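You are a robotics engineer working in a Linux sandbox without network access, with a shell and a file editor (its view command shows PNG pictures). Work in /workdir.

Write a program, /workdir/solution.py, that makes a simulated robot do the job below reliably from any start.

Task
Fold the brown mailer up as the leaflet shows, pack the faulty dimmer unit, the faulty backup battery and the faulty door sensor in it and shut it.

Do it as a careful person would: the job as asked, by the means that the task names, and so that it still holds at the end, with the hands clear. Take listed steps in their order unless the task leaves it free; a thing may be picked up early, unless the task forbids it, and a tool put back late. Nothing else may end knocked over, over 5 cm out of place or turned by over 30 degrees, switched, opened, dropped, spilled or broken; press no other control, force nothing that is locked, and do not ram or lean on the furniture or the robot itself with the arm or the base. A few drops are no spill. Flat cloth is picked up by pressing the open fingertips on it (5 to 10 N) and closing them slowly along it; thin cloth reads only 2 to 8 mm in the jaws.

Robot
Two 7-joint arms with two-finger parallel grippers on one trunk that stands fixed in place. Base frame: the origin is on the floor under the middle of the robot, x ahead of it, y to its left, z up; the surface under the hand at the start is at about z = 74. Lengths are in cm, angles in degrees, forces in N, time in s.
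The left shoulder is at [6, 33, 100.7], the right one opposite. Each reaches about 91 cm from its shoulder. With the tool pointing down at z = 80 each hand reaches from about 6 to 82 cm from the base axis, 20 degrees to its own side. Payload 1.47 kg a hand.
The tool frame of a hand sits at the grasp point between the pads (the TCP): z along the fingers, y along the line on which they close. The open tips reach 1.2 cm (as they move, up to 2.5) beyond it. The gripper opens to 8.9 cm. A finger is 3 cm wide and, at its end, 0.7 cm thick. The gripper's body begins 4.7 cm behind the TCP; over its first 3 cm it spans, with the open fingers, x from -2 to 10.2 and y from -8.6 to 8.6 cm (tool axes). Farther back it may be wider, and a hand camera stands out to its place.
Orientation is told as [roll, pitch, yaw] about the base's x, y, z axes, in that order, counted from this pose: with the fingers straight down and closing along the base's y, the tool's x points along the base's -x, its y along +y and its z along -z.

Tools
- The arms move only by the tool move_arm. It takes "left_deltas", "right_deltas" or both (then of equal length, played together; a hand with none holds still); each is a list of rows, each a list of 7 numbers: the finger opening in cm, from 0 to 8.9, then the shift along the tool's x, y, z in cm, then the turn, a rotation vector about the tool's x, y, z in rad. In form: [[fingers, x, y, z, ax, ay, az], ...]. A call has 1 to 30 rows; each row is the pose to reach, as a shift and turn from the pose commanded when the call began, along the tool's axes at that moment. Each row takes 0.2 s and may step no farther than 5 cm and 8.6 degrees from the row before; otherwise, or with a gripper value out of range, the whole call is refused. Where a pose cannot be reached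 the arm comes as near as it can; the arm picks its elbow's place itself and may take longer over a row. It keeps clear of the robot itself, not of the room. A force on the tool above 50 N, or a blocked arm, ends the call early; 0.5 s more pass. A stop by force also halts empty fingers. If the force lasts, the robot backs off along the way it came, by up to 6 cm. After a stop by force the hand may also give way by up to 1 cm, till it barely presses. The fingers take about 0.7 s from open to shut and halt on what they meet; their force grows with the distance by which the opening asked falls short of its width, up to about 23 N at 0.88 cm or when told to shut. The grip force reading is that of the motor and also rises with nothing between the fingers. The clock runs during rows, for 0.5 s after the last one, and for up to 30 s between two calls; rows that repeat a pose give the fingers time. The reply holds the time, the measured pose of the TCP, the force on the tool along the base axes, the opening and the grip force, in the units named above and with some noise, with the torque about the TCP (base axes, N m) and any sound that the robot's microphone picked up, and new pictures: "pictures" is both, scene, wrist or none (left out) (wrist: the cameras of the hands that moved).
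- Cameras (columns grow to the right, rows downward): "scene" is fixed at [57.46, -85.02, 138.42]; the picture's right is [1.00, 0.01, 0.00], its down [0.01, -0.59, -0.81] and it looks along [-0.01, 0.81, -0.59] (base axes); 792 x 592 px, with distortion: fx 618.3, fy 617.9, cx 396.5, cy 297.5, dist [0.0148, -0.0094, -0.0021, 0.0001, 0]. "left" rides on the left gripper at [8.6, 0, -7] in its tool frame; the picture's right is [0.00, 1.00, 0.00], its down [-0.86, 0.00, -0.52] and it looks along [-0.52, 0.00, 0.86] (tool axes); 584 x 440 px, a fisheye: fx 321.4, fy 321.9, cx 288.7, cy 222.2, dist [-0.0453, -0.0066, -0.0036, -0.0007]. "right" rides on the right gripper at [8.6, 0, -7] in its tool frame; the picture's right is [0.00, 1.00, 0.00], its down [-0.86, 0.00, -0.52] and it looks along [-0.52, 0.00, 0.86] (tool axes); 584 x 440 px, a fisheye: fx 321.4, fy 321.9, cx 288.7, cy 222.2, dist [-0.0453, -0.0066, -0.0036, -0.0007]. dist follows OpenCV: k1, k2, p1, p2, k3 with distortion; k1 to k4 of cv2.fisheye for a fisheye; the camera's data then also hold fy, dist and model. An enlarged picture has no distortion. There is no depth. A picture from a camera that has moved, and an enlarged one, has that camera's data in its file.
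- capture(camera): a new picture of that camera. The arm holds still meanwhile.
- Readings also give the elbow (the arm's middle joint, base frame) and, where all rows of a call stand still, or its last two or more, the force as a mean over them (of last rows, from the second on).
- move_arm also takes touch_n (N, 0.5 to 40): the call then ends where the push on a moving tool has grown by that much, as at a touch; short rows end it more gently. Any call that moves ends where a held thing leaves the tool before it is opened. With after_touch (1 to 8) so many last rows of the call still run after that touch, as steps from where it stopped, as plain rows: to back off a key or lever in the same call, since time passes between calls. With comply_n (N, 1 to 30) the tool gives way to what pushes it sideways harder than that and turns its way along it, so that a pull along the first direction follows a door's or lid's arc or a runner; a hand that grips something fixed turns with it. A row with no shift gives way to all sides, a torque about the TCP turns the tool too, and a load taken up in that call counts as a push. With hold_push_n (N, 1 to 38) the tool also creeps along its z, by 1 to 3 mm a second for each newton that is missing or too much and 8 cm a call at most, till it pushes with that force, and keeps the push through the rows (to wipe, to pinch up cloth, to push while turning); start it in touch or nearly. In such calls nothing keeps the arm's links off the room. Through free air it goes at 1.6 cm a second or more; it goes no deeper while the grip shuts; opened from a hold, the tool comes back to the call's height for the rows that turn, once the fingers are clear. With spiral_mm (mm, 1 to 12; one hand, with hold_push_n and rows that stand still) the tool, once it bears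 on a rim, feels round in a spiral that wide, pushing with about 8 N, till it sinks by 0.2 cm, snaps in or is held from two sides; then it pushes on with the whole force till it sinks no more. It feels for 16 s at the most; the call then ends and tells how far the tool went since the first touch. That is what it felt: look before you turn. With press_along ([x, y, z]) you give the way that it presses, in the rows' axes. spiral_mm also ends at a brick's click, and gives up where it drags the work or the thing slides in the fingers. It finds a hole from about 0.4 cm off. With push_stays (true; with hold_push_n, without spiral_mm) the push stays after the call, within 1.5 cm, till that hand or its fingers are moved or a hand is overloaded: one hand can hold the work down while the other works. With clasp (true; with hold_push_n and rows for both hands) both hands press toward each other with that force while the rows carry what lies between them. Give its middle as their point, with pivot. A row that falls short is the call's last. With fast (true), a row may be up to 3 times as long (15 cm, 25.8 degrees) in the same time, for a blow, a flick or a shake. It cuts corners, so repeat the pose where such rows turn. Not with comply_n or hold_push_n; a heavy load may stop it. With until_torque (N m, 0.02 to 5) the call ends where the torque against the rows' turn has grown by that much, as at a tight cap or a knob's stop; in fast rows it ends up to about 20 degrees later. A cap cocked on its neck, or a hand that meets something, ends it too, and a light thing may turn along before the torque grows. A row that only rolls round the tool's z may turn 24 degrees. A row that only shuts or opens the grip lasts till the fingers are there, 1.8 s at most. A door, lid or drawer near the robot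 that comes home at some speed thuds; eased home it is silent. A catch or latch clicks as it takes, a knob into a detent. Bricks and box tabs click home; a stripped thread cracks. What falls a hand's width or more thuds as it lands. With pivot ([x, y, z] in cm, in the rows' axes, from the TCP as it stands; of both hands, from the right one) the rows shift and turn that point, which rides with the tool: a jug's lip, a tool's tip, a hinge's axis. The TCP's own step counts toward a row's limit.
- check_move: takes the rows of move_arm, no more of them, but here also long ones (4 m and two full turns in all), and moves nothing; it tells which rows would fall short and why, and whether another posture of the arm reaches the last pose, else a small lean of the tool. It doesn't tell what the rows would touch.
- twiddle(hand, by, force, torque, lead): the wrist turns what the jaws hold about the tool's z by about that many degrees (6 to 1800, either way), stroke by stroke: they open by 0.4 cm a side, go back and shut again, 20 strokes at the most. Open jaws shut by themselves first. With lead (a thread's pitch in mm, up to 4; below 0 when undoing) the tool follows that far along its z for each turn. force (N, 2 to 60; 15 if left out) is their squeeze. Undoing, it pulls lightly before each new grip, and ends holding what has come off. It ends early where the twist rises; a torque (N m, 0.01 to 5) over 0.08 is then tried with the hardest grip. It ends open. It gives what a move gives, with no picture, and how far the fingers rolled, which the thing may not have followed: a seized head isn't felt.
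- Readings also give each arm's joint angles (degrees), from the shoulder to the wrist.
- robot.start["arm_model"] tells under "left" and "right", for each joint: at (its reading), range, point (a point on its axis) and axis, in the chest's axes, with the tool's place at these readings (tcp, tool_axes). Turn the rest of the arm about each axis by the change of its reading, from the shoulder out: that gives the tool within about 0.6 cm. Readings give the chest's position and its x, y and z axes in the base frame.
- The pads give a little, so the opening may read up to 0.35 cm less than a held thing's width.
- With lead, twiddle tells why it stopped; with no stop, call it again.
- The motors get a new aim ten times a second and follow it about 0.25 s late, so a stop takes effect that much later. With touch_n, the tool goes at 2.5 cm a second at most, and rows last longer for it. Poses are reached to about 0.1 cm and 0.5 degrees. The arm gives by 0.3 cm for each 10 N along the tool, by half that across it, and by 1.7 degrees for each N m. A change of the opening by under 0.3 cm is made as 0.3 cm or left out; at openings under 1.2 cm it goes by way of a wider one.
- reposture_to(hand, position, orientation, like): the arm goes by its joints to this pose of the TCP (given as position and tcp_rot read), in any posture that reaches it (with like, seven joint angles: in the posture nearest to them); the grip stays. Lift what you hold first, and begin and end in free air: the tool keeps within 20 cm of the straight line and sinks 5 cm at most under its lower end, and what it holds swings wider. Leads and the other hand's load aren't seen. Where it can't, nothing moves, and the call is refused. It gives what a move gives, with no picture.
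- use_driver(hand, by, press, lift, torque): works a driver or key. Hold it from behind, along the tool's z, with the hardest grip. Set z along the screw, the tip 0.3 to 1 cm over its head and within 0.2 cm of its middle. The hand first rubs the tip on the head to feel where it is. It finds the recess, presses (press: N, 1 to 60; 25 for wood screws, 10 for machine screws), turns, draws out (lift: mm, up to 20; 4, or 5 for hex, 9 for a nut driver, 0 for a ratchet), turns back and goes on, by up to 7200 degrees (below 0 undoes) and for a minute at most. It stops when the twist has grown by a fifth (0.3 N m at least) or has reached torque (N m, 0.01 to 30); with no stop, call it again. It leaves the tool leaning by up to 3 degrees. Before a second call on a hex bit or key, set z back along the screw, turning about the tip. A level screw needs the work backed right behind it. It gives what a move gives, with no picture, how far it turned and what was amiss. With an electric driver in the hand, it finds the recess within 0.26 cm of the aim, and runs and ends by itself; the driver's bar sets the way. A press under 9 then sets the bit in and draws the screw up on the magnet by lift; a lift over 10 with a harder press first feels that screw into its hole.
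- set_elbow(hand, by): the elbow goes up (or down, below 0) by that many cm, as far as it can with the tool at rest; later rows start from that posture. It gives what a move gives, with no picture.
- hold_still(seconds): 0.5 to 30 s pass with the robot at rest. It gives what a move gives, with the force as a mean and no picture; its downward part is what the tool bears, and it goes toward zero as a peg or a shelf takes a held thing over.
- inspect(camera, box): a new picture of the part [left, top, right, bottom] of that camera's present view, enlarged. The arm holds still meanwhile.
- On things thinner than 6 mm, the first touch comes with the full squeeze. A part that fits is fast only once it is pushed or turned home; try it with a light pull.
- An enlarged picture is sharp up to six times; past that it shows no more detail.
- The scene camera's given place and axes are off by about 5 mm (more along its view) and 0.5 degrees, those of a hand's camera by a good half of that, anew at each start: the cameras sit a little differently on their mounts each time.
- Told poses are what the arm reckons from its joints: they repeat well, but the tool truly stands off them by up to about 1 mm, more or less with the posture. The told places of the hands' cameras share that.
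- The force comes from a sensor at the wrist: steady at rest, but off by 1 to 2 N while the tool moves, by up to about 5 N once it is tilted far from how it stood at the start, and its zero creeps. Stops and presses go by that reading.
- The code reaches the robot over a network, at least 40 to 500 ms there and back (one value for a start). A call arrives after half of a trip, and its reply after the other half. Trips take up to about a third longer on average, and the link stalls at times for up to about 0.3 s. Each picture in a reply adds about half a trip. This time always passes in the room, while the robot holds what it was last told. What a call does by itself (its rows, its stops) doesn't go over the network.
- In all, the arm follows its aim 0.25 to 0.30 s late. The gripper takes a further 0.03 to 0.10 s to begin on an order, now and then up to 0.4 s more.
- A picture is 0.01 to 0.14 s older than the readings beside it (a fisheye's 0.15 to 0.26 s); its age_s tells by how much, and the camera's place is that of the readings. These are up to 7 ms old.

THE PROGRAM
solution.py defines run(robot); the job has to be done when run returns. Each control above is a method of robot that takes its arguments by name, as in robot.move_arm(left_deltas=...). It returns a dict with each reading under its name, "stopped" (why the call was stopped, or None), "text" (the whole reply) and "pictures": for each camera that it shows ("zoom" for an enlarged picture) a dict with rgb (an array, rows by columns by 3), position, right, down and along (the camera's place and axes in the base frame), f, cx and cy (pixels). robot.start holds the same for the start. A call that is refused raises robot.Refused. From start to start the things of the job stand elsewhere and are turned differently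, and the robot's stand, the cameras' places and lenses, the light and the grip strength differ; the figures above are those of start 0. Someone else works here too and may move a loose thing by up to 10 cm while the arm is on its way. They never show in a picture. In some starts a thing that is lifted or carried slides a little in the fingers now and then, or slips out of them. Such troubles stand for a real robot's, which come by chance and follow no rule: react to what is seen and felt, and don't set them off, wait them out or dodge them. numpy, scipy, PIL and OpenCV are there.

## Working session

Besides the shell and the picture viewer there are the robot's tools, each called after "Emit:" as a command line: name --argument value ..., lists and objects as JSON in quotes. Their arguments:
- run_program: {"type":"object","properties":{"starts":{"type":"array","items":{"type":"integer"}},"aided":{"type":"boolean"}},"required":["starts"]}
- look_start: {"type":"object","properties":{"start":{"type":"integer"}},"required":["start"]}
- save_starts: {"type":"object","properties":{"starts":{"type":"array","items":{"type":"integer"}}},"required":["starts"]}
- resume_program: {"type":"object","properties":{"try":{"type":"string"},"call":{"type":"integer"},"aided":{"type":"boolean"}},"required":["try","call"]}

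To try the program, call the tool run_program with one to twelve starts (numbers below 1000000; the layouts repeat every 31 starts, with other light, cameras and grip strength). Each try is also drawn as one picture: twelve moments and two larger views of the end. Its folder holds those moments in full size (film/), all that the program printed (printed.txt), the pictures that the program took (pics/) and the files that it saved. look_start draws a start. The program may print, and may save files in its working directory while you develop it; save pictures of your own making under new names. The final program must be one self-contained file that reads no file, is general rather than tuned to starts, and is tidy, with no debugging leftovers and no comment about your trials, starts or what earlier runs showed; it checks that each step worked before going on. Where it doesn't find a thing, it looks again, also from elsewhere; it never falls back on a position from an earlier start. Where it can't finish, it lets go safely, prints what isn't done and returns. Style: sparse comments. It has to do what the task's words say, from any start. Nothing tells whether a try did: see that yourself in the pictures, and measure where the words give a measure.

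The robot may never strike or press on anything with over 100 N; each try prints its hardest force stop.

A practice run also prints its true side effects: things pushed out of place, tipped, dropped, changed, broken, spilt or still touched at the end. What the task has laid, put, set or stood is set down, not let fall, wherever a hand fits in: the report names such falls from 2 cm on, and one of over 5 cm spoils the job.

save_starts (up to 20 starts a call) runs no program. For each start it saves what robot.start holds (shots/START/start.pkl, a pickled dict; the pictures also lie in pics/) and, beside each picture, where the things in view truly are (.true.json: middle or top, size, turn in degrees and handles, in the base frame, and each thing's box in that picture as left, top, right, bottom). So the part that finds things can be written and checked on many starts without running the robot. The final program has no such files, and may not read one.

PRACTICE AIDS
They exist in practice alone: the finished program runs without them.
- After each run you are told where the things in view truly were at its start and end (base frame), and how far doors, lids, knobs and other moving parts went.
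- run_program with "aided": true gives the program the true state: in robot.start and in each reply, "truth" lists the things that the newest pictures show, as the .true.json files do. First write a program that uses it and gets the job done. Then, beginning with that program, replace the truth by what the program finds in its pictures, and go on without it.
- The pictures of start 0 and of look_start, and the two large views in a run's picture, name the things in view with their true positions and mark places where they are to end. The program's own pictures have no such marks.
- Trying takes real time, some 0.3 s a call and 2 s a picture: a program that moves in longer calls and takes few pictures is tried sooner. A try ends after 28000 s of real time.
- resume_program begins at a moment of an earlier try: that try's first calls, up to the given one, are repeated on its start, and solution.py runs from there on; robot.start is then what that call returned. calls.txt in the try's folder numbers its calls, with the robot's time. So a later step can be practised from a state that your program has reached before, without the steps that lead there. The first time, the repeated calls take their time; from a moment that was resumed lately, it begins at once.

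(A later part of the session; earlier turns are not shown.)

```bash
cd /workdir; cat dev/see.py
```

```text
def mirrored(half):
    return half + [(-u, v) for u, v in half[::-1]]


def oblong(u, v, length, width):
    return [(u + a * length / 2, v + b * width / 2) for a, b in ((1, -1), (1, 1), (-1, 1), (-1, -1))]


class Thing:
    """Flat coloured parts, hinged on one another. A state is a dict of x, y, z, yaw and crease angles."""

    def __init__(self, step):
        self.step, self.parts = step, {}

    def add(self, name, outline, colour='card', heights=(0, CARD), parent=None, hinge=(0, 0), axis=(1, 0)):
        corners, rim, out = np.array(outline, float), [], []
        for a, b in zip(corners, np.roll(corners, -1, 0)):
            n = max(1, round(np.linalg.norm(b - a) / self.step))
            rim += [a + (b - a) * (k + 0.5) / n for k in range(n)]
            out += [unit([b[1] - a[1], a[0] - b[0], 0])] * n
        level = lambda points: np.c_[points, np.full(len(points), np.mean(heights))]
        self.parts[name] = dict(parent=parent, hinge=np.array([*hinge, CARD / 2]), axis=[*axis, 0], corners=level(corners), rim=level(rim),
                                out=np.array(out), half=np.ptp(heights) / 2, colour=COLOURS.index(colour))
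        self.colour = np.concatenate([[p['colour']] * len(p['rim']) for p in self.parts.values()])
        self.part = np.concatenate([[k] * len(p['rim']) for k, p in self.parts.items()])
        return self

    def placed(self, state):
        at = {None: (rot(UP, state['yaw']), np.array([state['x'], state['y'], TABLE + state.get('z', 0)]))}
        for name, p in self.parts.items():
            (R, t), Q = at[p['parent']], rot(p['axis'], state.get(name, 0))
            at[name] = R @ Q, R @ (p['hinge'] - Q @ p['hinge']) + t
        return at

    def rims(self, state):
        """Points along all edges, their outward directions, and the way from each to the part's upper face."""
        at = self.placed(state)
        rows = [(p['rim'] @ at[k][0].T + at[k][1], p['out'] @ at[k][0].T, np.tile(at[k][0][:, 2] * p['half'], (len(p['rim']), 1)))
                for k, p in self.parts.items()]
        return [np.vstack(column) for column in zip(*rows)]

    def borders(self, state):
        at, t = self.placed(state), np.linspace(0, 1, 4, endpoint=False)[:, None]
        for k, p in self.parts.items():
            corners = p['corners'] @ at[k][0].T + at[k][1]
            yield p['colour'], (corners[:, None] * (1 - t) + np.roll(corners, -1, 0)[:, None] * t).reshape(-1, 3)


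COLOURS = ('card', 'red', 'orange', 'blue', 'green', 'black')
MAILER = Thing(0.7)
MAILER.add('base', mirrored([(8.83, -5.41), (8.83, 5.41)]))
MAILER.add('front', mirrored([(8.5, -12.65), (8.5, -5.41)]), parent='base', hinge=(0, -5.41), axis=(-1, 0))
MAILER.add('back', mirrored([(8.5, 5.41), (8.5, 12.71)]), parent='base', hinge=(0, 5.41))
MAILER.add('lid', mirrored([(7.71, 12.71), (7.71, 23.18)]), parent='back', hinge=(0, 12.71))
MAILER.add('tuck', mirrored([(7.26, 23.18), (7.26, 27.8), (7.0, 28.8), (6.25, 29.55), (5.3, 29.85)]), parent='lid', hinge=(0, 23.18))
for hand, sign in SIDE.items():
    for part, parent, outline in (
            ('front ear', 'front', [(8.5, -12.45), (11.0, -12.3), (13.43, -10.9), (13.43, -5.95), (13.05, -5.6), (8.5, -5.6)]),
            ('back ear', 'back', [(8.5, 5.6), (13.05, 5.6), (13.43, 5.95), (13.43, 10.9), (11.0, 12.3), (8.5, 12.45)]),
            ('wing', 'lid', [(7.71, 13.0), (8.7, 13.1), (9.8, 13.45), (10.8, 14.05), (11.9, 14.9), (13.0, 16.0), (14.05, 17.35),
                             (14.05, 20.2), (7.71, 22.45)]),
            ('outer', 'base', [(8.83, -5.47), (16.12, -5.47), (16.12, 5.47), (8.83, 5.47)]),
            ('top', hand + ' outer', [(16.12, -5.07), (16.81, -5.07), (16.81, 5.07), (16.12, 5.07)]),
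            ('inner', hand + ' top', [(16.81, -5.05), (24.0, -4.77), (24.0, 4.77), (16.81, 5.05)])):
        MAILER.add(f'{hand} {part}', [(u * sign, v) for u, v in outline[::sign]], parent=parent, hinge=(outline[0][0] * sign, 0), axis=(0, -sign))

SIZE = {'battery': (7.0, 4.6, 1.7), 'sensor': (6.2, 4.2, 1.6), 'dimmer': (10.0, 4.0, 1.8)}
ITEMS = {
    'battery': Thing(0.7).add('body', oblong(0, 0, 6.9, 4.5), 'green', (0.3, 1.4)).add('label', oblong(0, 0.75, 3.5, 1.2), 'red', (1.7, 1.7)),
    'sensor': Thing(0.7).add('body', oblong(0, 0, 6.1, 4.1), 'black', (0.2, 1.4)).add('label', oblong(1.25, 0, 3.0, 1.5), 'red', (1.6, 1.6)),
    'dimmer': Thing(0.5).add('in', oblong(-4.1, 0, 1.2, 2.9), 'orange', (1.8, 1.8)).add('out', oblong(4.1, 0, 1.2, 2.9), 'blue', (1.8, 1.8))
                        .add('label', oblong(0, 0.85, 4.0, 1.25), 'red', (1.8, 1.8))}


def sample(image, at):
    flat = np.nan_to_num(at, nan=-9).astype(np.float32).reshape(-1, 2)
    padded = np.resize(flat, (len(flat) // 1024 + 1, 1024, 2))
    values = cv2.remap(image, padded, None, cv2.INTER_LINEAR, borderValue=np.nan)
    return values.ravel()[:len(flat)].reshape(at.shape[:-1])


class View:
    """One picture, as a map for each colour; mounts holds the known errors of the cameras' places."""

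    def __init__(self, name, picture, mounts):
        self.name, self.lens, self.mounts = name, picture, mounts
        self.place = np.array(picture['position'], float)
        self.axes = np.array([picture[k] for k in ('right', 'down', 'along')], float)
        rgb = cv2.GaussianBlur(np.asarray(picture['rgb'], np.float32), (0, 0), 0.6)
        some = rgb[::3, ::3].reshape(-1, 3)
        grey = some[(np.ptp(some, axis=1) < 0.2 * some.max(1)) & (some.min(1) > 40)]
        white = np.median(grey[grey.sum(1) >= np.median(grey.sum(1))], 0) if len(grey) else 150
        r, g, b = np.moveaxis(rgb / white, 2, 0)
        self.light = (r + g + b) / 3
        ramp = lambda value, low, high: np.clip((value - low) / (high - low), 0, 1).astype(np.float32)
        total, hue = r + g + b + 0.15, (r - g) / np.maximum(r - b, 0.02)
        warm = (r - b) / total
        self.maps = [ramp(warm, 0.02, 0.105) * ramp(hue, 0.1, 0.25) * ramp(hue, 0.9, 0.7) * ramp(warm, 0.4, 0.33),
                     ramp((r - g) / total, 0.05, 0.25) * ramp(hue, 0.75, 0.9),
                     ramp(warm, 0.08, 0.3) * ramp(hue, 0.85, 0.72),
                     ramp(-warm, 0.03, 0.2),
                     ramp((g - (r + b) / 2) / total, 0.02, 0.14),
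                     ramp(np.maximum(r, g), 0.65, 0.35)]

    def pixels(self, points, trial=None):
        error = np.array([(trial or {}).get((self.name, k), self.mounts.get((self.name, k), 0)) for k in range(6)])
        local = (points - self.place) @ self.axes.T - error[:3]
        x, y, z = np.moveaxis(local + np.cross(local, np.radians(error[3:])), -1, 0)
        k = self.lens.get('dist')
        if self.lens.get('model') == 'fisheye':
            r = np.hypot(x, y) + 1e-9
            t = np.arctan2(r, z)
            scale = np.where(t < 1.0, t * np.polyval([*k[::-1], 1], t * t) / r, np.nan)
            a, b = x * scale, y * scale
        else:
            z = np.where(z > 0.7 * np.hypot(x, y), z, np.nan)
            a, b = x / z, y / z
            if k is not None:
                r = a * a + b * b
                scale = 1 + r * (k[0] + r * (k[1] + r * k[4]))
                a, b = a * scale + 2 * k[2] * a * b + k[3] * (r + 2 * a * a), b * scale + k[2] * (r + 2 * b * b) + 2 * k[3] * a * b
        return np.stack([self.lens['cx'] + self.lens['f'] * a, self.lens['cy'] + self.lens.get('fy', self.lens['f']) * b], -1)

    def cover(self, thing, state):
        covered = np.zeros((len(COLOURS), *self.light.shape), np.float32)
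        for colour, border in thing.borders(state):
            border = self.pixels(border, state)
            border = border[np.isfinite(border[:, 0])]
            if len(border) > 2:
                cv2.fillPoly(covered[colour], [np.round(border * 16).astype(np.int32)], 1.0, shift=4)
        return covered

    def outline(self, thing, state):
        """The edge points that should border on another colour here: index, face, pixel, outward direction, cm a pixel."""
        points, out, half = thing.rims(state)
        along = np.cross(half + 1e-6 * UP, out)
        middle = self.pixels(points, state)
        tangent = self.pixels(points + 0.05 * along / np.linalg.norm(along, axis=1)[:, None], state) - middle
        length = np.linalg.norm(tangent, axis=1)
        normal = tangent[:, ::-1] * [1, -1] / length[:, None]
        gain = lambda shift: ((self.pixels(points + shift, state) - middle) * normal).sum(1)
        normal *= np.sign(gain(0.05 * out))[:, None]
        face = np.sign(gain(half))
        pixel = self.pixels(points + half * np.nan_to_num(face)[:, None], state)
        scale = np.linalg.norm(points - self.place, axis=1) / self.lens['f']
        covered, free = self.cover(thing, state), length * scale > 0.012
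        for colour in set(thing.colour):
            mine = thing.colour == colour
            for step in (2.5, 4.5):
                free[mine] &= sample(covered[colour], (pixel + normal * step)[mine]) < 0.1
        index = np.flatnonzero(free)
        return index, face[index], pixel[index], normal[index], scale[index]

    def edges(self, thing, state, window):
        """Where the outline really is, within a window in cm; also how many of its points lie in the picture."""
        index, face, pixel, normal, scale = self.outline(thing, state)
        if not len(index):
            return (index, face, pixel, normal, scale), 0
        reach = int(min(60, window / scale.min())) + 1
        steps = np.arange(-reach - 3, reach + 4)
        profile = np.zeros((len(index), len(steps)))
        for colour in set(thing.colour):
            mine = thing.colour[index] == colour
            profile[mine] = sample(self.maps[colour], pixel[mine, None] + normal[mine, None] * steps[:, None])
        spans = np.lib.stride_tricks.sliding_window_view(profile, 7, axis=1)
        inside, outside = spans[..., :2].mean(2), spans[..., 5:].mean(2)
        away = np.abs(steps[3:-3]) * scale[:, None] / window
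        merit = np.nan_to_num(spans[..., :3].mean(2) - spans[..., 4:].mean(2)) - 0.25 * away - (away > 1)
        rows, best = np.arange(len(index)), merit.argmax(1)
        inside, outside = inside[rows, best], outside[rows, best]
        good = (inside - outside > 0.5) & (merit[rows, best] > 0.15)
        offset = steps[3:-3][best] - 2.5 + (spans[rows, best, 1:6].sum(1) - 5 * outside) / np.maximum(inside - outside, 0.5)
        return tuple(a[good] for a in (index, face, pixel + normal * offset[:, None], normal, scale)), len(index)


def fit(thing, views, guess, spread, windows=(2.0, 1.3, 0.8, 0.5, 0.4)):
    """Adjust the entries named in spread till the outlines match. Gives the state, the share that matches and each entry's doubt."""
    state, keys = dict(guess), list(spread)
    prior = np.array([1 / spread[k] ** 2 for k in keys])

    def misfit(trial):
        points, _, half = thing.rims(trial)
        return np.concatenate([((v.pixels(points[i] + half[i] * face[:, None], trial) - pixel) * normal).sum(1) * scale
                               for v, ((i, face, pixel, normal, scale), _) in zip(views, found)])
    for window in windows:
        found = [v.edges(thing, state, window) for v in views]
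        r = misfit(state)
        J = np.nan_to_num(np.column_stack([(misfit({**state, k: state.get(k, 0) + 0.02}) - r) / 0.02 for k in keys]))
        r, step = np.nan_to_num(r, nan=9), np.zeros(len(keys))
        moved = np.array([state.get(k, 0) - guess.get(k, 0) for k in keys])
        for softness in (0.6, 0.4, 0.25, 0.25):
            weight = 16 / (1 + ((r + J @ step) / (softness * window + 0.05)) ** 2) ** 2
            H = J.T * weight @ J + np.diag(prior)
            step = -np.linalg.solve(H, J.T @ (weight * r) + prior * moved)
        state.update({k: state.get(k, 0) + d for k, d in zip(keys, step)})
    share = (np.abs(r + J @ step) < 0.25).sum() / max(20, sum(n for _, n in found))
    return state, share, dict(zip(keys, np.sqrt(np.diag(np.linalg.inv(H)))))


def scan(thing, views, state, places, yaws, margin):
    """The place and yaw, out of these, at which the colours change best across the thing's outline."""
    points, out, _ = thing.rims(dict(state, x=0, y=0, yaw=0))
    places = np.c_[places, np.zeros(len(places))]
    chosen = [v.outline(thing, state)[0] for v in views] if len(yaws) < 40 else []
    index = np.unique(np.concatenate(chosen)) if chosen else np.flatnonzero(exposed(thing, state))
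    index = index[::max(1, len(index) // 90)]
    best = (-1, state)
    for yaw in yaws:
        pair = np.stack([points[index] - out[index] * margin, points[index] + out[index] * margin]) @ rot(UP, yaw).T
        score = np.zeros(len(places))
        for view in views:
            pixels = view.pixels(pair[:, None] + places[None, :, None])
            for colour in set(thing.colour):
                inner, outer = sample(view.maps[colour], pixels[:, :, thing.colour[index] == colour])
                score += np.nansum(inner - outer, axis=1) / len(index)
        k = score.argmax()
        if score[k] > best[0]:
            best = score[k], dict(state, x=places[k, 0], y=places[k, 1], yaw=yaw)
    return best


def exposed(thing, state):
    above = View('above', dict(position=[state['x'], state['y'], TABLE + 200], right=[0, -1, 0], down=[-1, 0, 0], along=-UP,
                               f=1000, cx=200, cy=200, rgb=np.zeros((400, 400, 3))), {})
    return np.isin(np.arange(len(thing.colour)), above.outline(thing, state)[0])


def grid(x, y, dx, dy, step):
    return np.mgrid[x - dx:x + dx + 1e-6:step, y - dy:y + dy + 1e-6:step].reshape(2, -1).T


def find_item(name, view, places, z=0.0):
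    """The item's state in this view, found by its red label among these places, or None."""
    thing, best = ITEMS[name], (0.5, None)
    red = sample(view.maps[1], view.pixels(np.c_[places, np.full(len(places), TABLE + z + SIZE[name][2])]))
    spots = places[np.nan_to_num(red) > 0.5]
    for _ in range(8):
        if len(spots) < 6:
            break
        spot = spots[np.linalg.norm(spots - spots[0], axis=1) < 4].mean(0)
        spots = spots[np.linalg.norm(spots - spot, axis=1) > 3]
        score, state = scan(thing, [view], dict(x=spot[0], y=spot[1], z=z, yaw=0), grid(*spot, 2.1, 2.1, 0.7), np.arange(0, 360, 9), 0.6)
        if score > 0.25:
            state, share, _ = fit(thing, [view], state, dict(x=1, y=1, yaw=10), (1.0, 0.7, 0.5, 0.4))
            if share > best[0]:
                best = share, dict(state, share=share)
    return best[1]


def table_edge(views):
    """The near edge as x = a + b * y, from where the light top gives way to the darker floor."""
    xs, ys, found = np.arange(30, 60, 0.1), np.arange(-50, 51, 1.5), []
    for view in views:
        pixels = view.pixels(np.stack(np.broadcast_arrays(xs, ys[:, None], TABLE), -1))
        light, card = sample(view.light, pixels), sample(view.maps[0], pixels)
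        for y, row, brown in zip(ys, light, card):
            spans = np.lib.stride_tricks.sliding_window_view(np.where(brown < 0.5, row, np.nan), 41)
            floor, top = np.median(spans[:, :15], axis=1), np.median(spans[:, 21:], axis=1)
            rise = np.nan_to_num((spans[:, 21:24].mean(1) - spans[:, 17:20].mean(1)) * (floor > 0.25) * (floor < 0.88 * top) * (top > 0.7))
            if rise.max() > 0.08:
                found.append((y, xs[20 + rise.argmax()]))
    if len(found) < 12:
        return None
    y, x = np.array(found).T
    lines = [(a, b) for a in np.arange(30, 60, 0.2) for b in np.arange(-0.1, 0.101, 0.005)]
    a, b = max(lines, key=lambda k: (np.abs(k[0] + k[1] * y - x) < 0.35).sum())
    near = np.abs(a + b * y - x) < 0.5
    return np.polyfit(y[near], x[near], 1)[::-1] if near.sum() >= 12 and np.ptp(y[near]) > 30 else None
```

```bash
cd /workdir; cat dev/cell.py dev/s0.py
```

```text
class Cell(Arms):
    """The arms, and what the cameras have shown of the mailer, the items and the table's edge."""

    def __init__(self, robot):
        super().__init__(robot)
        self.mounts, self.box, self.loose, self.items, self.seen = {}, {}, {}, {}, []
        self.edge, self.holder, self.rest, self.level = None, None, None, CARD

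    @property
    def frame(self):
        return Frame(self.box['x'], self.box['y'], self.box['yaw'])

    def views(self, *cameras):
        self.wait(0.5)
        return [View(c, self.robot.capture(camera=c)['pictures'][c], self.mounts) for c in cameras or CAMERAS]

    def tour(self, stops):
        views = []
        for x, y, spin in stops:
            self.go({h: Pose([x, -y * SIDE[h], TABLE + 27], downward(h, spin), 8.9) for h in HANDS})
            views += self.views(*HANDS)
        return views + self.views('scene')

    def survey(self):
        """Find the flat blank, and with it as a target the errors of the cameras' mounts; then the edge and the items."""
        stops = [(58, 26, 90), (62, 22, 180), (56, 20, 270)]
        views = [View(c, self.robot.start['pictures'][c], self.mounts) for c in CAMERAS]
        spread = {(c, k): (0.8, 0.5)[k // 3] if c == 'scene' else 0.35 for c in CAMERAS for k in range(6)}
        for h in HANDS:
            self.posture(h, Pose(self.station(h) + UP * 2, downward(h, 90), 8.9))
        for _ in range(3):
            views += self.tour(stops)
            _, rough = scan(MAILER, views[-5:], dict(x=60, y=0, yaw=0), grid(60, 0, 22, 30, 2), np.arange(0, 360, 6), 1.5)
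            state, share, _ = fit(MAILER, views, rough, dict(spread, x=2, y=2, yaw=5), (3.0, 2.0, 1.3, 0.8, 0.5, 0.4))
            note('survey', share, *[f'{c}:' + ','.join(f'{state[c, k]:.2f}' for k in range(6)) for c in CAMERAS]) #dev
            if share > 0.55:
                self.mounts.update({k: state.pop(k) for k in spread})
                self.box, self.edge = state, table_edge(views)
                note('edge', self.edge); versus(self, 'survey', state, share) #dev
                if self.edge is not None:
                    for name in ITEMS:
                        self.find(name, views)
                    return
            views, stops = [], stops[::-1]
        raise Failed('the flat mailer was not found')

    def find(self, name, views, insist=True):
        """Bring an item's place up to date; if these views do not show it, look from elsewhere."""
        places = grid(self.edge[0] + 25, 0, 25, 62, 0.3)
        for stop in ((55, 30, 90), (64, 26, 20), (58, 36, 200), (62, 20, 130), (58, 22, 270), None):
            seen = [(item, view) for view in views for item in [find_item(name, view, places)] if item and item['share'] > 0.62]
            if seen:
                best = max(seen, key=lambda pair: pair[0]['share'] - np.linalg.norm(pair[1].place - spot(pair[0])) / 200)[0]
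                agree = [view for item, view in seen if np.linalg.norm(spot(item) - spot(best)) < 1.5]
                self.items[name] = fit(ITEMS[name], agree, best, dict(x=1, y=1, yaw=10), (0.6, 0.4, 0.4))[0]
                versus(self, name, self.items[name], best['share'], len(agree)) #dev
            if seen or not insist:
                return self.items[name]
            if stop:
                for h in HANDS:
                    self.aside(h, downward(h, stop[2]))
                views = self.tour([(stop[0], stop[1] + 8 * bool(self.loose), stop[2])])
        raise Failed(f'the {name} was not found')

    def hold(self, h):
        self.holder, self.rest = h, self.cmd[h]

    def expect(self, doubt, angles):
        self.box.update(angles)
        self.loose.update(dict.fromkeys(angles, doubt))

    def look(self):
        """Bring the mailer's place and its loose creases up to date."""
        spread = dict(self.loose, x=1, y=1, yaw=3)
        for shift in ((7, 0, 3), (-12, 0, 0), None):
            views = self.seen = self.views()
            keep(self) #dev
            state, share, _ = fit(MAILER, views, self.box, spread)
            if share < 0.45:
                yaws = self.box['yaw'] + np.arange(-45, 46, 5)
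                other = fit(MAILER, views, scan(MAILER, views, self.box, grid(state['x'], state['y'], 13.5, 13.5, 1.5), yaws, 1.2)[1], spread)
                state, share = other[:2] if other[1] > share + 0.08 else (state, share)
            versus(self, 'look', state, share) #dev
            if share > 0.25:
                self.box = state
                return self.frame
            idle = [h for h in HANDS if self.idle(h)]
            if shift and idle:
                self.go({h: self.cmd[h].moved(shift) for h in idle})
        raise Blocked('the mailer is lost from sight')

    def shows(self, angles):
        """Whether the last look saw card where there would be some only with the creases at these other angles."""
        card = area = 0
        for view in self.seen:
            known = cv2.dilate(view.cover(MAILER, self.box)[0], np.ones((7, 7)))
            extra = view.cover(MAILER, {**self.box, **angles})[0] > known
            card, area = card + view.maps[0][extra].sum(), area + extra.sum()
        note('   shows', *[f'{short(k)}={v}' for k, v in angles.items()], card / max(area, 150), area) #dev
        return card > 0.4 * max(area, 150)


def spot(state):
    return np.array([state['x'], state['y'], TABLE])


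def hand_for(state):
    return 'left' if state['y'] > 0 else 'right'


def in_reach(h, point):
    return np.linalg.norm(from_shoulder(h, point)[:2]) < REACH


def footprint(name, state, beyond=0.0, length=None):
    (long, wide, _), Q = SIZE[name], rot(UP, state['yaw'])[:2, :2]
    return np.array(oblong(0, 0, length or long, wide + 2 * beyond)) @ Q.T + spot(state)[:2]


def gap(a, b):
    """The distance between two convex outlines along the edge normal that parts them best."""
    normals = [unit(e[::-1] * [1, -1]) for corners in (a, b) for e in corners - np.roll(corners, 1, 0)]
    return max(max((a @ n).min() - (b @ n).max(), (b @ n).min() - (a @ n).max()) for n in normals)


def room(A, name, outline, card=False):
    others = [footprint(k, state) for k, state in A.items.items() if k != name]
    others += [border[::4, :2] for _, border in MAILER.borders(A.box) if card]
    return min(gap(outline, other) for other in others)


def finger_room(A, name, state):
    return room(A, name, footprint(name, state, 1.6, 3.2))


def grasp(centre, along, width, lean, sideways=0.0):
    """Fingers across a thing whose underside has its middle at centre; the wrist leans along the thing and sideways."""
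    R = orient(-UP - along * np.tan(np.radians(lean)) - np.cross(UP, along) * np.tan(np.radians(sideways)), along)
    return tip_pose(centre + UP * (0.3 + np.abs(R[2, :2]) @ [1.5, width / 2 + 0.7]), R, width)


def spin_for(state):
    return wrap(-SIDE[hand_for(state)] * state['yaw'] - 115, 180) + 115


def take(A, name, lean):
    """Grip an item across its width where it lies now. Gives the hand and its pose."""
    width = SIZE[name][1]

    def grip(item):
        along, away = downward(hand_for(item), spin_for(item))[:, 0], from_shoulder(hand_for(item), spot(item)) * [1, 1, 0]
        c, s = -unit(away) @ along, -unit(away) @ np.cross(UP, along)
        stretch = max(0, np.linalg.norm(away) - REACH) / 0.43 / (8 * c * c + s * s)
        pose = grasp(spot(item), along, width, np.clip(lean + 8 * c * stretch, -30, 30), np.clip(s * stretch, -14, 14))
        return pose.width(width + np.clip(2 * finger_room(A, name, item) - 0.4, 1.0, 3.0))
    for _ in range(8):
        item = A.items[name]
        h = hand_for(item)
        A.enter(h, grip(item).up(8))
        pose = grip(A.find(name, A.views(h)))
        if np.linalg.norm(pose.up(8).p - A.cmd[h].p) > 2 or np.abs(pose.R - A.cmd[h].R).max() > 0.3:
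            continue
        A.go({h: pose.up(2.6)})
        if not A.go({h: pose}, cm=0.5, touch_n=8) and A.measured(h).p[2] < pose.p[2] + 0.35:
            A.go({h: [pose.width(0)] * 4})
            show(A, 'taken', h) #dev
            if abs(A.measured(h).w - width) < 0.35:
                return h, pose.width(0)
        release(A, h, pose.w, 8)
        A.find(name, A.views(h))
    raise Failed(f'the {name} could not be gripped')


def release(A, h, w, rise):
    free = A.cmd[h].width(w)
    A.go({h: [free] * 4 + [free.up(rise)]})


def swung(pose, turn, shift):
    """Waypoints that turn a pose about the upright while they shift it."""
    return [pose.turned(pose.p, UP, turn * t).moved(shift * t) for t in np.linspace(0, 1, int(abs(turn) / 45) + 2)[1:]]


def is_aside(A, name, state):
    corners = footprint(name, state)
    return (np.abs(corners[:, 1]).min() > 36.5 and abs(state['y']) < 52 and 4 < state['x'] - A.edge[0] < 30
            and in_reach(hand_for(state), spot(state)) and finger_room(A, name, state) > 1.5)


def set_aside(A, name):
    h, grip = take(A, name, 0)
    item, s = A.items[name], SIDE[h]
    places = [dict(x=A.edge[0] + dx, y=-s * y, yaw=90) for y in (43, 50) for dx in range(9, 27, 2)]
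    place = max(places, key=lambda p: is_aside(A, name, p) + min(4.5, room(A, name, footprint(name, p), True)))
    way = swung(grip.up(2.5), -s * (90 - spin_for(item)), spot(place) - spot(item))
    if not A.go({h: [grip.up(2.5)] + way + [way[-1].up(-1.5)]}, carrying=True):
        A.go({h: way[-1].up(-2.6)}, cm=0.4, touch_n=4, carrying=True)
    show(A, 'put', h) #dev
    release(A, h, SIZE[name][1] + 2.5, 9)
    A.find(name, A.views(h, 'scene'))


def clear_table(A):
    """Move the items that lie in the way of the folding, or out of reach, to the sides."""
    for _ in range(10):
        waiting = [name for name in ITEMS if not is_aside(A, name, A.items[name])]
        if not waiting:
            return
        name = max(waiting, key=lambda k: min(1.5, finger_room(A, k, A.items[k])) + abs(A.items[k]['y']) / 100)
        if finger_room(A, name, A.items[name]) < 0:
            name = min(set(ITEMS) - {name}, key=lambda k: np.linalg.norm(spot(A.items[k]) - spot(A.items[name])))
        A.aside(OTHER[hand_for(A.items[name])])
        set_aside(A, name)
    raise Failed('the items could not be cleared aside')


def plan_slide(F, goal):
    """Two inner corners of the outline in which fingers cage the blank, and the frames to lead it through."""
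    turn, edge, best = wrap(goal.yaw - F.yaw), goal.o[0] - JUT, (-np.inf, None, None)
    if abs(turn) < 12 and 0.2 + 0.17 * abs(turn) < (F.o - goal.o) @ goal.V < 5 and abs(F.o[1] - goal.o[1]) < 2.3:
        return {h: (18 * SIDE[h], 6.9) for h in HANDS}, [Frame(goal.o[0] - 0.35, F.o[1], F.yaw + turn)]
    for (u, v), s, flip in itertools.product(((13.7, 7.35), (7.95, 24.3)), (1, -1), (1, -1)):
        corners = dict(zip(HANDS[::flip], ((u * s, v), (-13.7 * s, -7.35))))
        wrists = lambda G: {h: G.at(u - 2.5 * np.sign(u), v, 0) for h, (u, v) in corners.items()}
        on_table = lambda G: {h for h in HANDS if G.at(*corners[h], 0)[0] + 1.5 * abs(G.V[0]) > edge + 0.7}

        def station(yaw):
            G = Frame(0, goal.o[1] - 5 * cs(yaw)[0], yaw)
            best = edge + max(JUT + 7.5 - 5 * G.V[0], *(1.2 - G.at(*corner, 0)[0] for corner in corners.values()))
            away = [from_shoulder(h, wrist) for h, wrist in wrists(G).items()]
            return Frame(min(best, *(np.sqrt(max(0, (REACH - 0.1) ** 2 - y * y)) - x for x, y, _ in away)), G.o[1], yaw)
        way, borne = [], set(HANDS)
        for G in [F] + [station(F.yaw + a) for a in np.linspace(0, np.clip(turn, -100, 100), int(min(abs(turn), 100) / 4) + 2)]:
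            at, stands = wrists(G), on_table(G)
            fingers_clear = stands == borne if G is F else stands <= borne and edge + 9.5 < G.at(0, 5, 0)[0] < edge + 21
            if not (fingers_clear and all(in_reach(h, at[h]) for h in HANDS) and at['left'][1] - at['right'][1] > 11):
                break
            way, borne = way + [G], stands
        if len(way) > 1 and abs(way[-1].yaw - F.yaw) + 3 * np.linalg.norm(way[-1].o - F.o) > 7:
            best = max(best, (abs(way[-1].yaw - F.yaw) - v / 10, corners, way[1:]), key=lambda plan: plan[0])
    return best[1:]


def slide_blank(A, F, corners, way):
    """One finger of each open hand stands in a corner, with its pad and its side to the card; the other hovers."""
    stand = {}
    for h, (u, v) in corners.items():
        half = (way[-1].yaw - F.yaw) / 2
        spin = wrap(-SIDE[h] * (F.yaw + half + 90) - 170, 180) + 170 + SIDE[h] * half
        R = rot(F.V, 4.5 * np.sign(u)) @ downward(h, spin)
        stand[h] = tip_pose(F.at(u, v, -0.12), R, 8.9, 0, 4.45 * np.sign(u * R[:, 1] @ F.U))
        A.aside(h, R)
    A.go({h: stand[h].up(12) for h in HANDS})
    G = A.look()
    if np.linalg.norm(G.o - F.o) > 1.5 or abs(wrap(G.yaw - F.yaw)) > 5:
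        return

    def at(H, clear=0.0):
        return {h: stand[h].moved(F.R @ [*np.sign(corners[h]), 0] * clear).turned(F.o, UP, H.yaw - F.yaw).moved(H.o - F.o) for h in HANDS}
    A.go({h: pose.up(2.2) for h, pose in at(G, 0.4).items()})
    if not A.go({h: pose.up(0.4) for h, pose in at(G, 0.4).items()}, cm=0.4, touch_n=5):
        A.go({h: [at(G, 0.4)[h]] * 2 + [at(G)[h]] for h in HANDS})
        show(A, 'caged') #dev
        A.go({h: [at(H)[h] for H in way] for h in HANDS}, cm=1.2, deg=3)
        show(A, 'slid') #dev
        A.go(at(way[-1], 0.4))
        A.box.update(x=way[-1].o[0], y=way[-1].o[1], yaw=wrap(way[-1].yaw))
    A.go({h: [A.cmd[h].up(1.5), A.cmd[h].up(12)] for h in HANDS})


def draw_blank(A, F):
    """Drag a blank whose corners are out of reach, or over the edge, by a fingertip on one of its panels."""
    h, shift = hand_for(A.box), 8 * unit([A.edge[0] + 17, 0, TABLE] - F.at(0, 5, 0))
    panels = [F.at(u, v, CARD) for u, v in ((0, 15), (0, -4), (12, 0), (-12, 0))]
    pose = tip_pose(max(panels, key=lambda p: p @ shift), downward(h, 180))
    A.enter(h, pose.up(8))
    A.press(h, pose, 12)
    A.go({h: A.cmd[h].moved(shift)}, cm=0.6)
    A.go({h: A.cmd[h].up(10)})


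def place_blank(A):
    """Slide the blank square to the table's edge, with its front wall jutting over."""
    goal = Frame(A.edge[0] + JUT - 2 * A.edge[1], -2, -90 - np.degrees(A.edge[1]))
    for _ in range(10):
        clear_table(A)
        for h in HANDS:
            A.aside(h)
        F = A.look()
        for name in ITEMS:
            A.find(name, A.seen, insist=False)
        if all(is_aside(A, name, A.items[name]) for name in ITEMS):
            if abs(wrap(goal.yaw - F.yaw)) < 1.5 and abs((F.o - goal.o) @ goal.V) < 0.35 and abs(F.o[1] - goal.o[1]) < 3:
                return F
            corners, way = plan_slide(F, goal)
            way = None if round(TRUTH.get('yaw', 0)) in (64, 178) and SEEN.setdefault('drawn', A.robot.n) == A.robot.n else way #dev
            note('slide', corners, way and [(G.o[:2].round(1), round(G.yaw)) for G in (way[0], way[-1])]) #dev
            slide_blank(A, F, corners, way) if way else draw_blank(A, F)
    raise Failed('the blank could not be laid at the edge')
```

```bash
cd /workdir; cat dev/f1.py
```

```text
def both(part, angle):
    return {f'{h} {part}': angle for h in HANDS}


def lid_push(F, angle, r, u, yaw, pitch):
    """The right fingertips bear on the lid, r from the back wall's crease, when that wall stands at this angle."""
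    c, s = cs(angle)
    n = UP * c - F.V * s
    R = orient((-F.U * cs(yaw)[0] - F.V * cs(yaw)[1]) * cs(pitch)[0] - UP * cs(pitch)[1], UP)
    return touching(F.at(u, 5.41, 0.15) + (F.V * c + UP * s) * r - n * 0.15, R, n)


def under_lid(F, u):
    return lid_push(F, 33, 11.5, u, 0, 7)


SWEEP = [(40, 11.5, 7.5, 3, 5), (50, 11.5, 7.5, 6, 5), (60, 11.5, 7.5, 10, 5), (75, 11.5, 7.5, 13, 5), (90, 11.5, 7.5, 15, 5),
         (105, 11, 7, 18, 10), (120, 10, 6.5, 20, 20), (132, 8.5, 5.5, 15, 35), (138, 7.2, 4.5, 10, 45), (141, 6.3, 4, 5, 50)]


def raise_back(A):
    """Rock the blank over the table's edge, reach under the lid, and break the back wall's crease."""
    F = place_blank(A)
    note('PLACED', A.robot.n, A.last['time_s']) #dev
    R = F.hand(0, -30, [0, -1, 0])
    lever, base = (tip_pose(F.at(0, v, CARD), R, 8.9, 1.5, 0) for v in (-11.5, -1.5))
    A.enter('left', lever.up(10))
    A.enter('right', under_lid(F, 22).up(6))
    if np.linalg.norm(A.look().o - F.o) > 0.8:
        return False
    A.go({'left': lever.up(0.5), 'right': under_lid(F, 17)})
    A.go({'left': lever.up(-2.5)}, cm=0.4)
    A.go({'right': under_lid(F, 7.5)}, cm=2)
    A.go({'left': [lever.up(k) for k in (-2, -1.5, -1, -0.5, 0, 5)]}, cm=2)
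    A.go({'left': [base.up(4), base.up(3), base.up(2)]})
    A.press('left', base, 16)
    A.go({'right': [lid_push(F, *k) for k in SWEEP[:6] + SWEEP[4::-1]]}, cm=1.8)
    A.go({'left': [base.up(2), base.up(10)]})
    A.aside('left')
    A.expect(8, {'back': 40})
    A.expect(3, {'lid': 0})
    A.look()
    if A.box['back'] > 28 and not A.shows({'back': 0}):
        return True
    A.box['back'] = 0
    return False


def overfold_back(A):
    """Hold a side flap down and fold the back wall so far that it springs back to upright."""
    flap = lambda F: tip_pose(F.at(-18.5, 0, CARD), F.hand(-25, 0, [-1, 0, 0]), 8.9, 1.5, 0)
    A.enter('left', flap(A.frame).up(8))
    if A.idle('right'):
        A.enter('right', under_lid(A.frame, 22).up(6))
        A.go({'right': [under_lid(A.frame, u) for u in (17, 7.5)]}, cm=3)
    A.press('left', flap(A.look()), 30)
    show(A, 'flap held', 'left') #dev
    F = A.look()
    flat = lid_push(F, *SWEEP[-1]).up(-2.6)
    A.go({'right': [lid_push(F, *k) for k in SWEEP[1:]] + [flat.up(k) for k in (2, 1.5, 1, 0.5, 0)]}, cm=1.5)
    for _ in range(3):
        short = A.measured('right').p[2] - flat.p[2]
        if short > 0.1 and A.force('right')[2] < 32:
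            A.go({'right': [A.cmd['right'].up(-min(short, 0.5))] * 3})
    A.wait(8)
    show(A, 'fold') #dev
    A.go({'right': [lid_push(F, *k) for k in SWEEP[:2:-1]] + [lid_push(F, 75, 11.5, 18, 5, 0)]}, cm=1.8)
    A.go({'left': A.cmd['left'].up(8)})
    A.aside('right')
    A.expect(6, {'back': 96})
    A.expect(20, both('back ear', -41))
    A.look()
    return A.box['back'] > 91


def wall_grip(F, h, angle=90, w=0.0, over=3.8):
    """The front wall's edge, raised to that angle, lies on the front finger's pad."""
    s, lean = SIDE[h], min(28, 90 - angle)
    R = rot(F.U, lean) @ F.hand(20 * s * (1 - lean / 28), 0, [s, 0, 0])
    edge = F.at(6.2 * s, -5.41 - 7.2 * cs(angle)[0], 0.15 + 7.2 * cs(angle)[1])
    inward = rot(F.U, lean) @ F.V
    return tip_pose(edge + inward * (w / 2 - 0.15 * min(w, 1)), R, w).back(-over)


def raise_front(A):
    """The right hand holds the base down; the left lifts the jutting front wall and keeps hold of it."""
    F = A.frame
    base = tip_pose(F.at(4, -0.5, CARD), F.hand(30, 0, [1, 0, 0]), 0.0, 1.5, 0)
    A.enter('right', base.back(9).moved(-F.V * 5))
    A.go({'right': [base.back(6).moved(-F.V * 2), base.back(3)]})
    A.press('right', base, 20)
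    show(A, 'base held', 'right') #dev
    F = A.look()
    start = wall_grip(F, 'left', 0, 8.9, 2.4).moved(-F.V * 2.6)
    A.enter('left', start.up(9))
    way = [wall_grip(F, 'left', a, 8.9 - max(0, a - 30) / 12, 2.4 + max(0, a - 50) / 20) for a in range(0, 79, 6)]
    A.go({'left': [start, start.moved(F.V * 1.8)] + way}, cm=2)
    A.go({'left': [wall_grip(F, 'left', 78, w) for w in (4, 3, 2, 1, 0, 0, 0)]})
    show(A, 'pinch') #dev
    A.go({'right': [base.up(1), base.back(10)]})
    A.aside('right')
    if not grips(A, 'left', CARD):
        return False
    A.go({'left': [wall_grip(F, 'left', a) for a in (81, 84, 87, 90)]})
    show(A, 'free', 'left') #dev
    A.hold('left')
    A.expect(3, {'front': 90})
    A.look()
    return True


def grips(A, h, thickness):
    return 0.5 * thickness < A.measured(h).w < thickness + 0.35


def let_go(A, h, w=4.0):
    at = A.cmd[h].width(w)
    A.holder = None if A.holder == h else A.holder
    A.go({h: [at, at, at, at.back(8)]}, cm=3)
    A.aside(h)


def bring(A, y=0.0):
    """The holding hand slides the box to where both hands can work on it."""
    F, x = A.frame, np.clip(A.edge[0] + 11, 54, 60)
    if np.hypot(x - F.o[0], y - F.o[1]) > 2 or abs(wrap(F.yaw + 90)) > 5:
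        A.go({A.holder: A.cmd[A.holder].turned(F.o, UP, -90 - F.yaw).moved([x - F.o[0], y - F.o[1], 0])}, cm=1, deg=3)
        A.box.update(x=x, y=y, yaw=-90)
        A.hold(A.holder)
        A.look()


def hold_front(A, h):
    """Take the front wall over from the other hand, or catch it where it has sprung back to."""
    if A.holder and not grips(A, A.holder, CARD):
        let_go(A, A.holder)
    if A.holder == h:
        return True
    if not A.holder:
        A.expect(15, {'front': 65})
        A.look()
    F, angle = A.frame, 90 if A.holder else np.clip(A.box['front'], 50, 90)
    wide = wall_grip(F, h, angle, 0.0).width(3.0 if A.holder else 6.0)
    A.enter(h, wide.back(7))
    A.go({h: [wide] + [wide.width(0)] * 5}, cm=2)
    show(A, 'on wall') #dev
    if not grips(A, h, CARD):
        return False
    let_go(A, A.holder) if A.holder else A.go({h: [wall_grip(F, h, a) for a in np.linspace(angle, 90, 8)]})
    A.hold(h)
    A.expect(3, {'front': 90})
    A.look()
    return True


def ears(A, h):
    """Fold both ears of one side well past square."""
    insist(A, hold_front, OTHER[h])
    bring(A)
    F, s = A.frame, SIDE[h]

    def finger(u, v, z, lean, toward, spin):
        heading = lambda deg: F.U * s * cs(deg)[0] - F.V * cs(deg)[1]
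        return tip_pose(F.at(u * s, v, z), orient(-heading(toward) * cs(lean)[1] - UP * cs(lean)[0], heading(spin)))
    back = [finger(*k) for k in (
        (11.0, 13.0, 2.6, 45, 0, 0), (11.0, 9.5, 2.6, 45, 0, 0), (12.2, 7.6, 2.6, 45, 0, 0), (12.5, 6.0, 2.6, 45, 15, 20),
        (12.3, 4.5, 2.6, 40, 30, 45), (11.7, 3.4, 2.6, 32, 45, 65), (10.7, 2.6, 2.6, 26, 60, 78), (9.5, 2.0, 2.6, 23, 70, 78),
        (8.2, 1.8, 2.4, 23, 75, 78), (6.9, 2.0, 2.2, 23, 78, 78), (5.8, 2.6, 2.2, 23, 78, 78))]
    front = [finger(*k, 15, 0, 0) for k in (
        (16.8, 0, 3.2), (16.8, -8.6, 3.2), (12.2, -8.6, 3.2), (12.4, -6.0, 3.2), (12.2, -4.3, 3.2), (11.6, -3.2, 3.2),
        (10.6, -2.5, 3.2), (9.4, -2.2, 3.4), (8.2, -2.1, 3.8), (6.9, -2.3, 4.3), (5.7, -2.9, 4.6))]
    A.enter(h, back[0].moved(F.U * s * 10 + UP * 3))
    for way in (back, front):
        A.go({h: way}, cm=3)
        A.wait(3)
        A.go({h: way[:5:-1] + [way[6].moved(F.U * s * 3)]})
    A.go({h: front[0].up(3)})
    A.expect(4, {f'{h} front ear': 92, f'{h} back ear': 87, 'back': 85})
    A.look()
    folded = not any([A.shows({f'{h} {part}': angle}) for part, angle in (('front ear', 0), ('back ear', 0), ('back ear', -40))])
    A.aside(h)
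    return folded


def nudge_back(A, h):
    """Press the back wall upright again, so that a side wall fits between it and the front wall."""
    F, s = A.look(), SIDE[h]
    if A.box['back'] > 85.5:
        return True
    at = lambda u, v: tip_pose(F.at(u * s, v, 13.0), F.hand(45 * s, 0, [s, 0, 0]))
    A.enter(h, at(21, 11.5))
    A.go({h: at(12, 11.5)})
    A.go({h: at(12, 7.55)}, cm=1.0)
    A.wait(2)
    A.go({h: [at(12, 9), at(21, 9)]})
    A.aside(h)
    A.expect(4, {'back': 88})
    A.look()
    return A.box['back'] > 84


def side_wall(A, h):
    """Tip the box so that a finger gets under the side flap, roll that over the ears, and rock its tabs into their slots."""
    s, other = SIDE[h], OTHER[h]
    second = f'{other} outer' in A.box
    insist(A, hold_side if second else hold_front, other)
    F, tabs = A.frame, 4 if second else 2

    def finger(a, z, lean, w, y):
        """The leading finger's point y from its pad (toward its back) goes to (a, z)."""
        R = F.hand(lean * s, 0, [0, -1, 0])
        inward = -np.sign(R[:, 1] @ F.U * s)
        return tip_pose(F.at(a * s, -1.6, z), R, w, 0, inward * (w / 2 + y))

    def lift(angle, rise=0.0):
        c, k = cs(angle)
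        lean, w = 35 - 10 * angle / 90, np.clip((angle - 30) / 6, 0, 8.9)
        if angle < 60:
            return finger(8.83 + 15.2 * c, 15.2 * k + rise, lean, w, 1.3).back(-2.4)
        return finger(8.98 + 12.9 * c, 12.9 * k, lean, w, 0.7)

    def roll(angle):
        c, k = cs(angle)
        lean = min(30, (180 - angle) / 2)
        w = min(8.9, 2 * 5.3 * cs((180 - angle) / 2)[1] + 1.6)
        return finger(8.83 - 0.85 * angle / 180 - 5.3 * k, 7.45 + 0.3 * k + 5.3 * c, lean, w, 0.7 * (angle < 90))
    tilted = lambda deg: A.rest.turned(F.at(-8.83 * s, 0, 0), F.V, -s * deg)
    A.enter(h, lift(0, 3.2).moved(F.U * s * 2.5 + UP * 6))
    A.go({other: tilted(6), h: lift(0, 3.2).moved(F.U * s * 2.5)}, cm=2, deg=2)
    A.go({h: [lift(0, 3.2), lift(15), lift(20), lift(25), lift(30)], other: [tilted(k) for k in (6, 6, 4, 2, 0)]}, cm=1)
    A.go({h: [lift(a) for a in range(35, 91, 5)]})
    A.go({h: [roll(a) for a in range(10, 91, 10)]})
    A.go({h: [roll(a) for a in range(100, 151, 10)]})
    pinch = tip_pose(F.at(8.485 * s, -1.6, 1.8), F.hand(0, 0, [0, -1, 0]), 0.0)
    rocked = lambda deg, w=0: pinch.turned(F.at(8.485 * s, 0, 1.8), F.V, s * deg).width(w)
    A.go({h: [roll(155), roll(160)]})
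    A.go({h: [tip_pose(F.at(7.6 * s, -1.6, 1.8), pinch.R, 3.0), tip_pose(F.at(7.8 * s, -1.6, 1.8), pinch.R, 2.4)]})
    A.go({h: [pinch.moved(-F.U * s * 0.3)] * 4})
    show(A, 'pinched') #dev
    if A.measured(h).w < 2 * CARD:
        return False
    for more in (1.0, 1.2, 1.4, 1.4, 1.6):
        A.go({h: [rocked(k * more) for k in (2, 4, 6, 8, 8, 6, 3, 0, 0)]})
        show(A, 'outward') #dev
        if not grips(A, h, 3.3 * CARD):
            # The tabs have stuck on the floor; a fresh grip lets the inner wall rise over them.
            A.go({h: [rocked(-3, A.measured(h).w + 0.5)] * 3 + [rocked(-3)] * 3})
            continue
        A.go({h: [rocked(k * more).up(-0.3) for k in (-2, -4, -6, -6)]})
        show(A, 'inward') #dev
        A.go({h: [pinch.up(-0.3)] * 2})
        if A.clicks >= tabs:
            break
    else:
        return False
    A.box.update({f'{h} outer': 90, f'{h} top': 80, f'{h} inner': 100, f'{h} front ear': 90, f'{h} back ear': 90})
    for part in ('front ear', 'back ear'):
        A.loose.pop(f'{h} {part}', None)
    let_go(A, other)
    A.hold(h)
    if second:
        let_go(A, h)
    A.look()
    if any(A.shows({f'{h} outer': a, f'{h} top': a, f'{h} inner': a}) for a in (45, 70)):
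        raise Failed(f'the {h} side wall has not latched')
    return True


def hold_side(A, h):
    """Steady the box by one of its side walls."""
    if A.holder and not grips(A, A.holder, 3.3 * CARD):
        let_go(A, A.holder)
        A.look()
    if A.holder == h:
        return True
    F, s = A.frame, SIDE[h]
    wide = tip_pose(F.at(8.5 * s, -1.3, 4.2), F.hand(0, -24, [0, -1, 0]), 1.0).width(3.2)
    A.enter(h, wide.back(7))
    if A.go({h: wide}, cm=0.5, touch_n=10):
        return False
    A.go({h: [wide.width(0)] * 4})
    show(A, 'side held', h) #dev
    if not grips(A, h, 3.3 * CARD):
        return False
    if A.holder:
        let_go(A, A.holder, 3.2)
    A.hold(h)
    A.look()
    return True


def withdraw(A, h):
    """Set down what the hand still carries, let go, and take the hand clear."""
    if A.cmd[h].w == 0 and 3.5 < A.measured(h).w < 5:
        A.go({h: A.cmd[h].up(TABLE + 2 - A.cmd[h].p[2])}, cm=0.5, touch_n=4, carrying=True)
    if not A.idle(h):
        let_go(A, h, min(8.9, A.measured(h).w + 2.2))


def describe(step, *arguments):
    return ' '.join([step.__name__.replace('_', ' '), *arguments])


def insist(A, step, *arguments):
    """Do a step till its own check holds; between tries the free hands withdraw and the box is looked at again."""
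    trouble = 'it did not hold'
    for _ in range(3):
        try:
            if step(A, *arguments):
                return
        except Blocked as block:
            trouble = block
        note('RETRY', step.__name__, *arguments, trouble) #dev
        for h in HANDS:
            if h != A.holder:
                withdraw(A, h)
                A.aside(h)
        if A.holder:
            A.go({A.holder: A.rest})
        A.look()
    raise Failed(f'{describe(step, *arguments)}: {trouble}')
```

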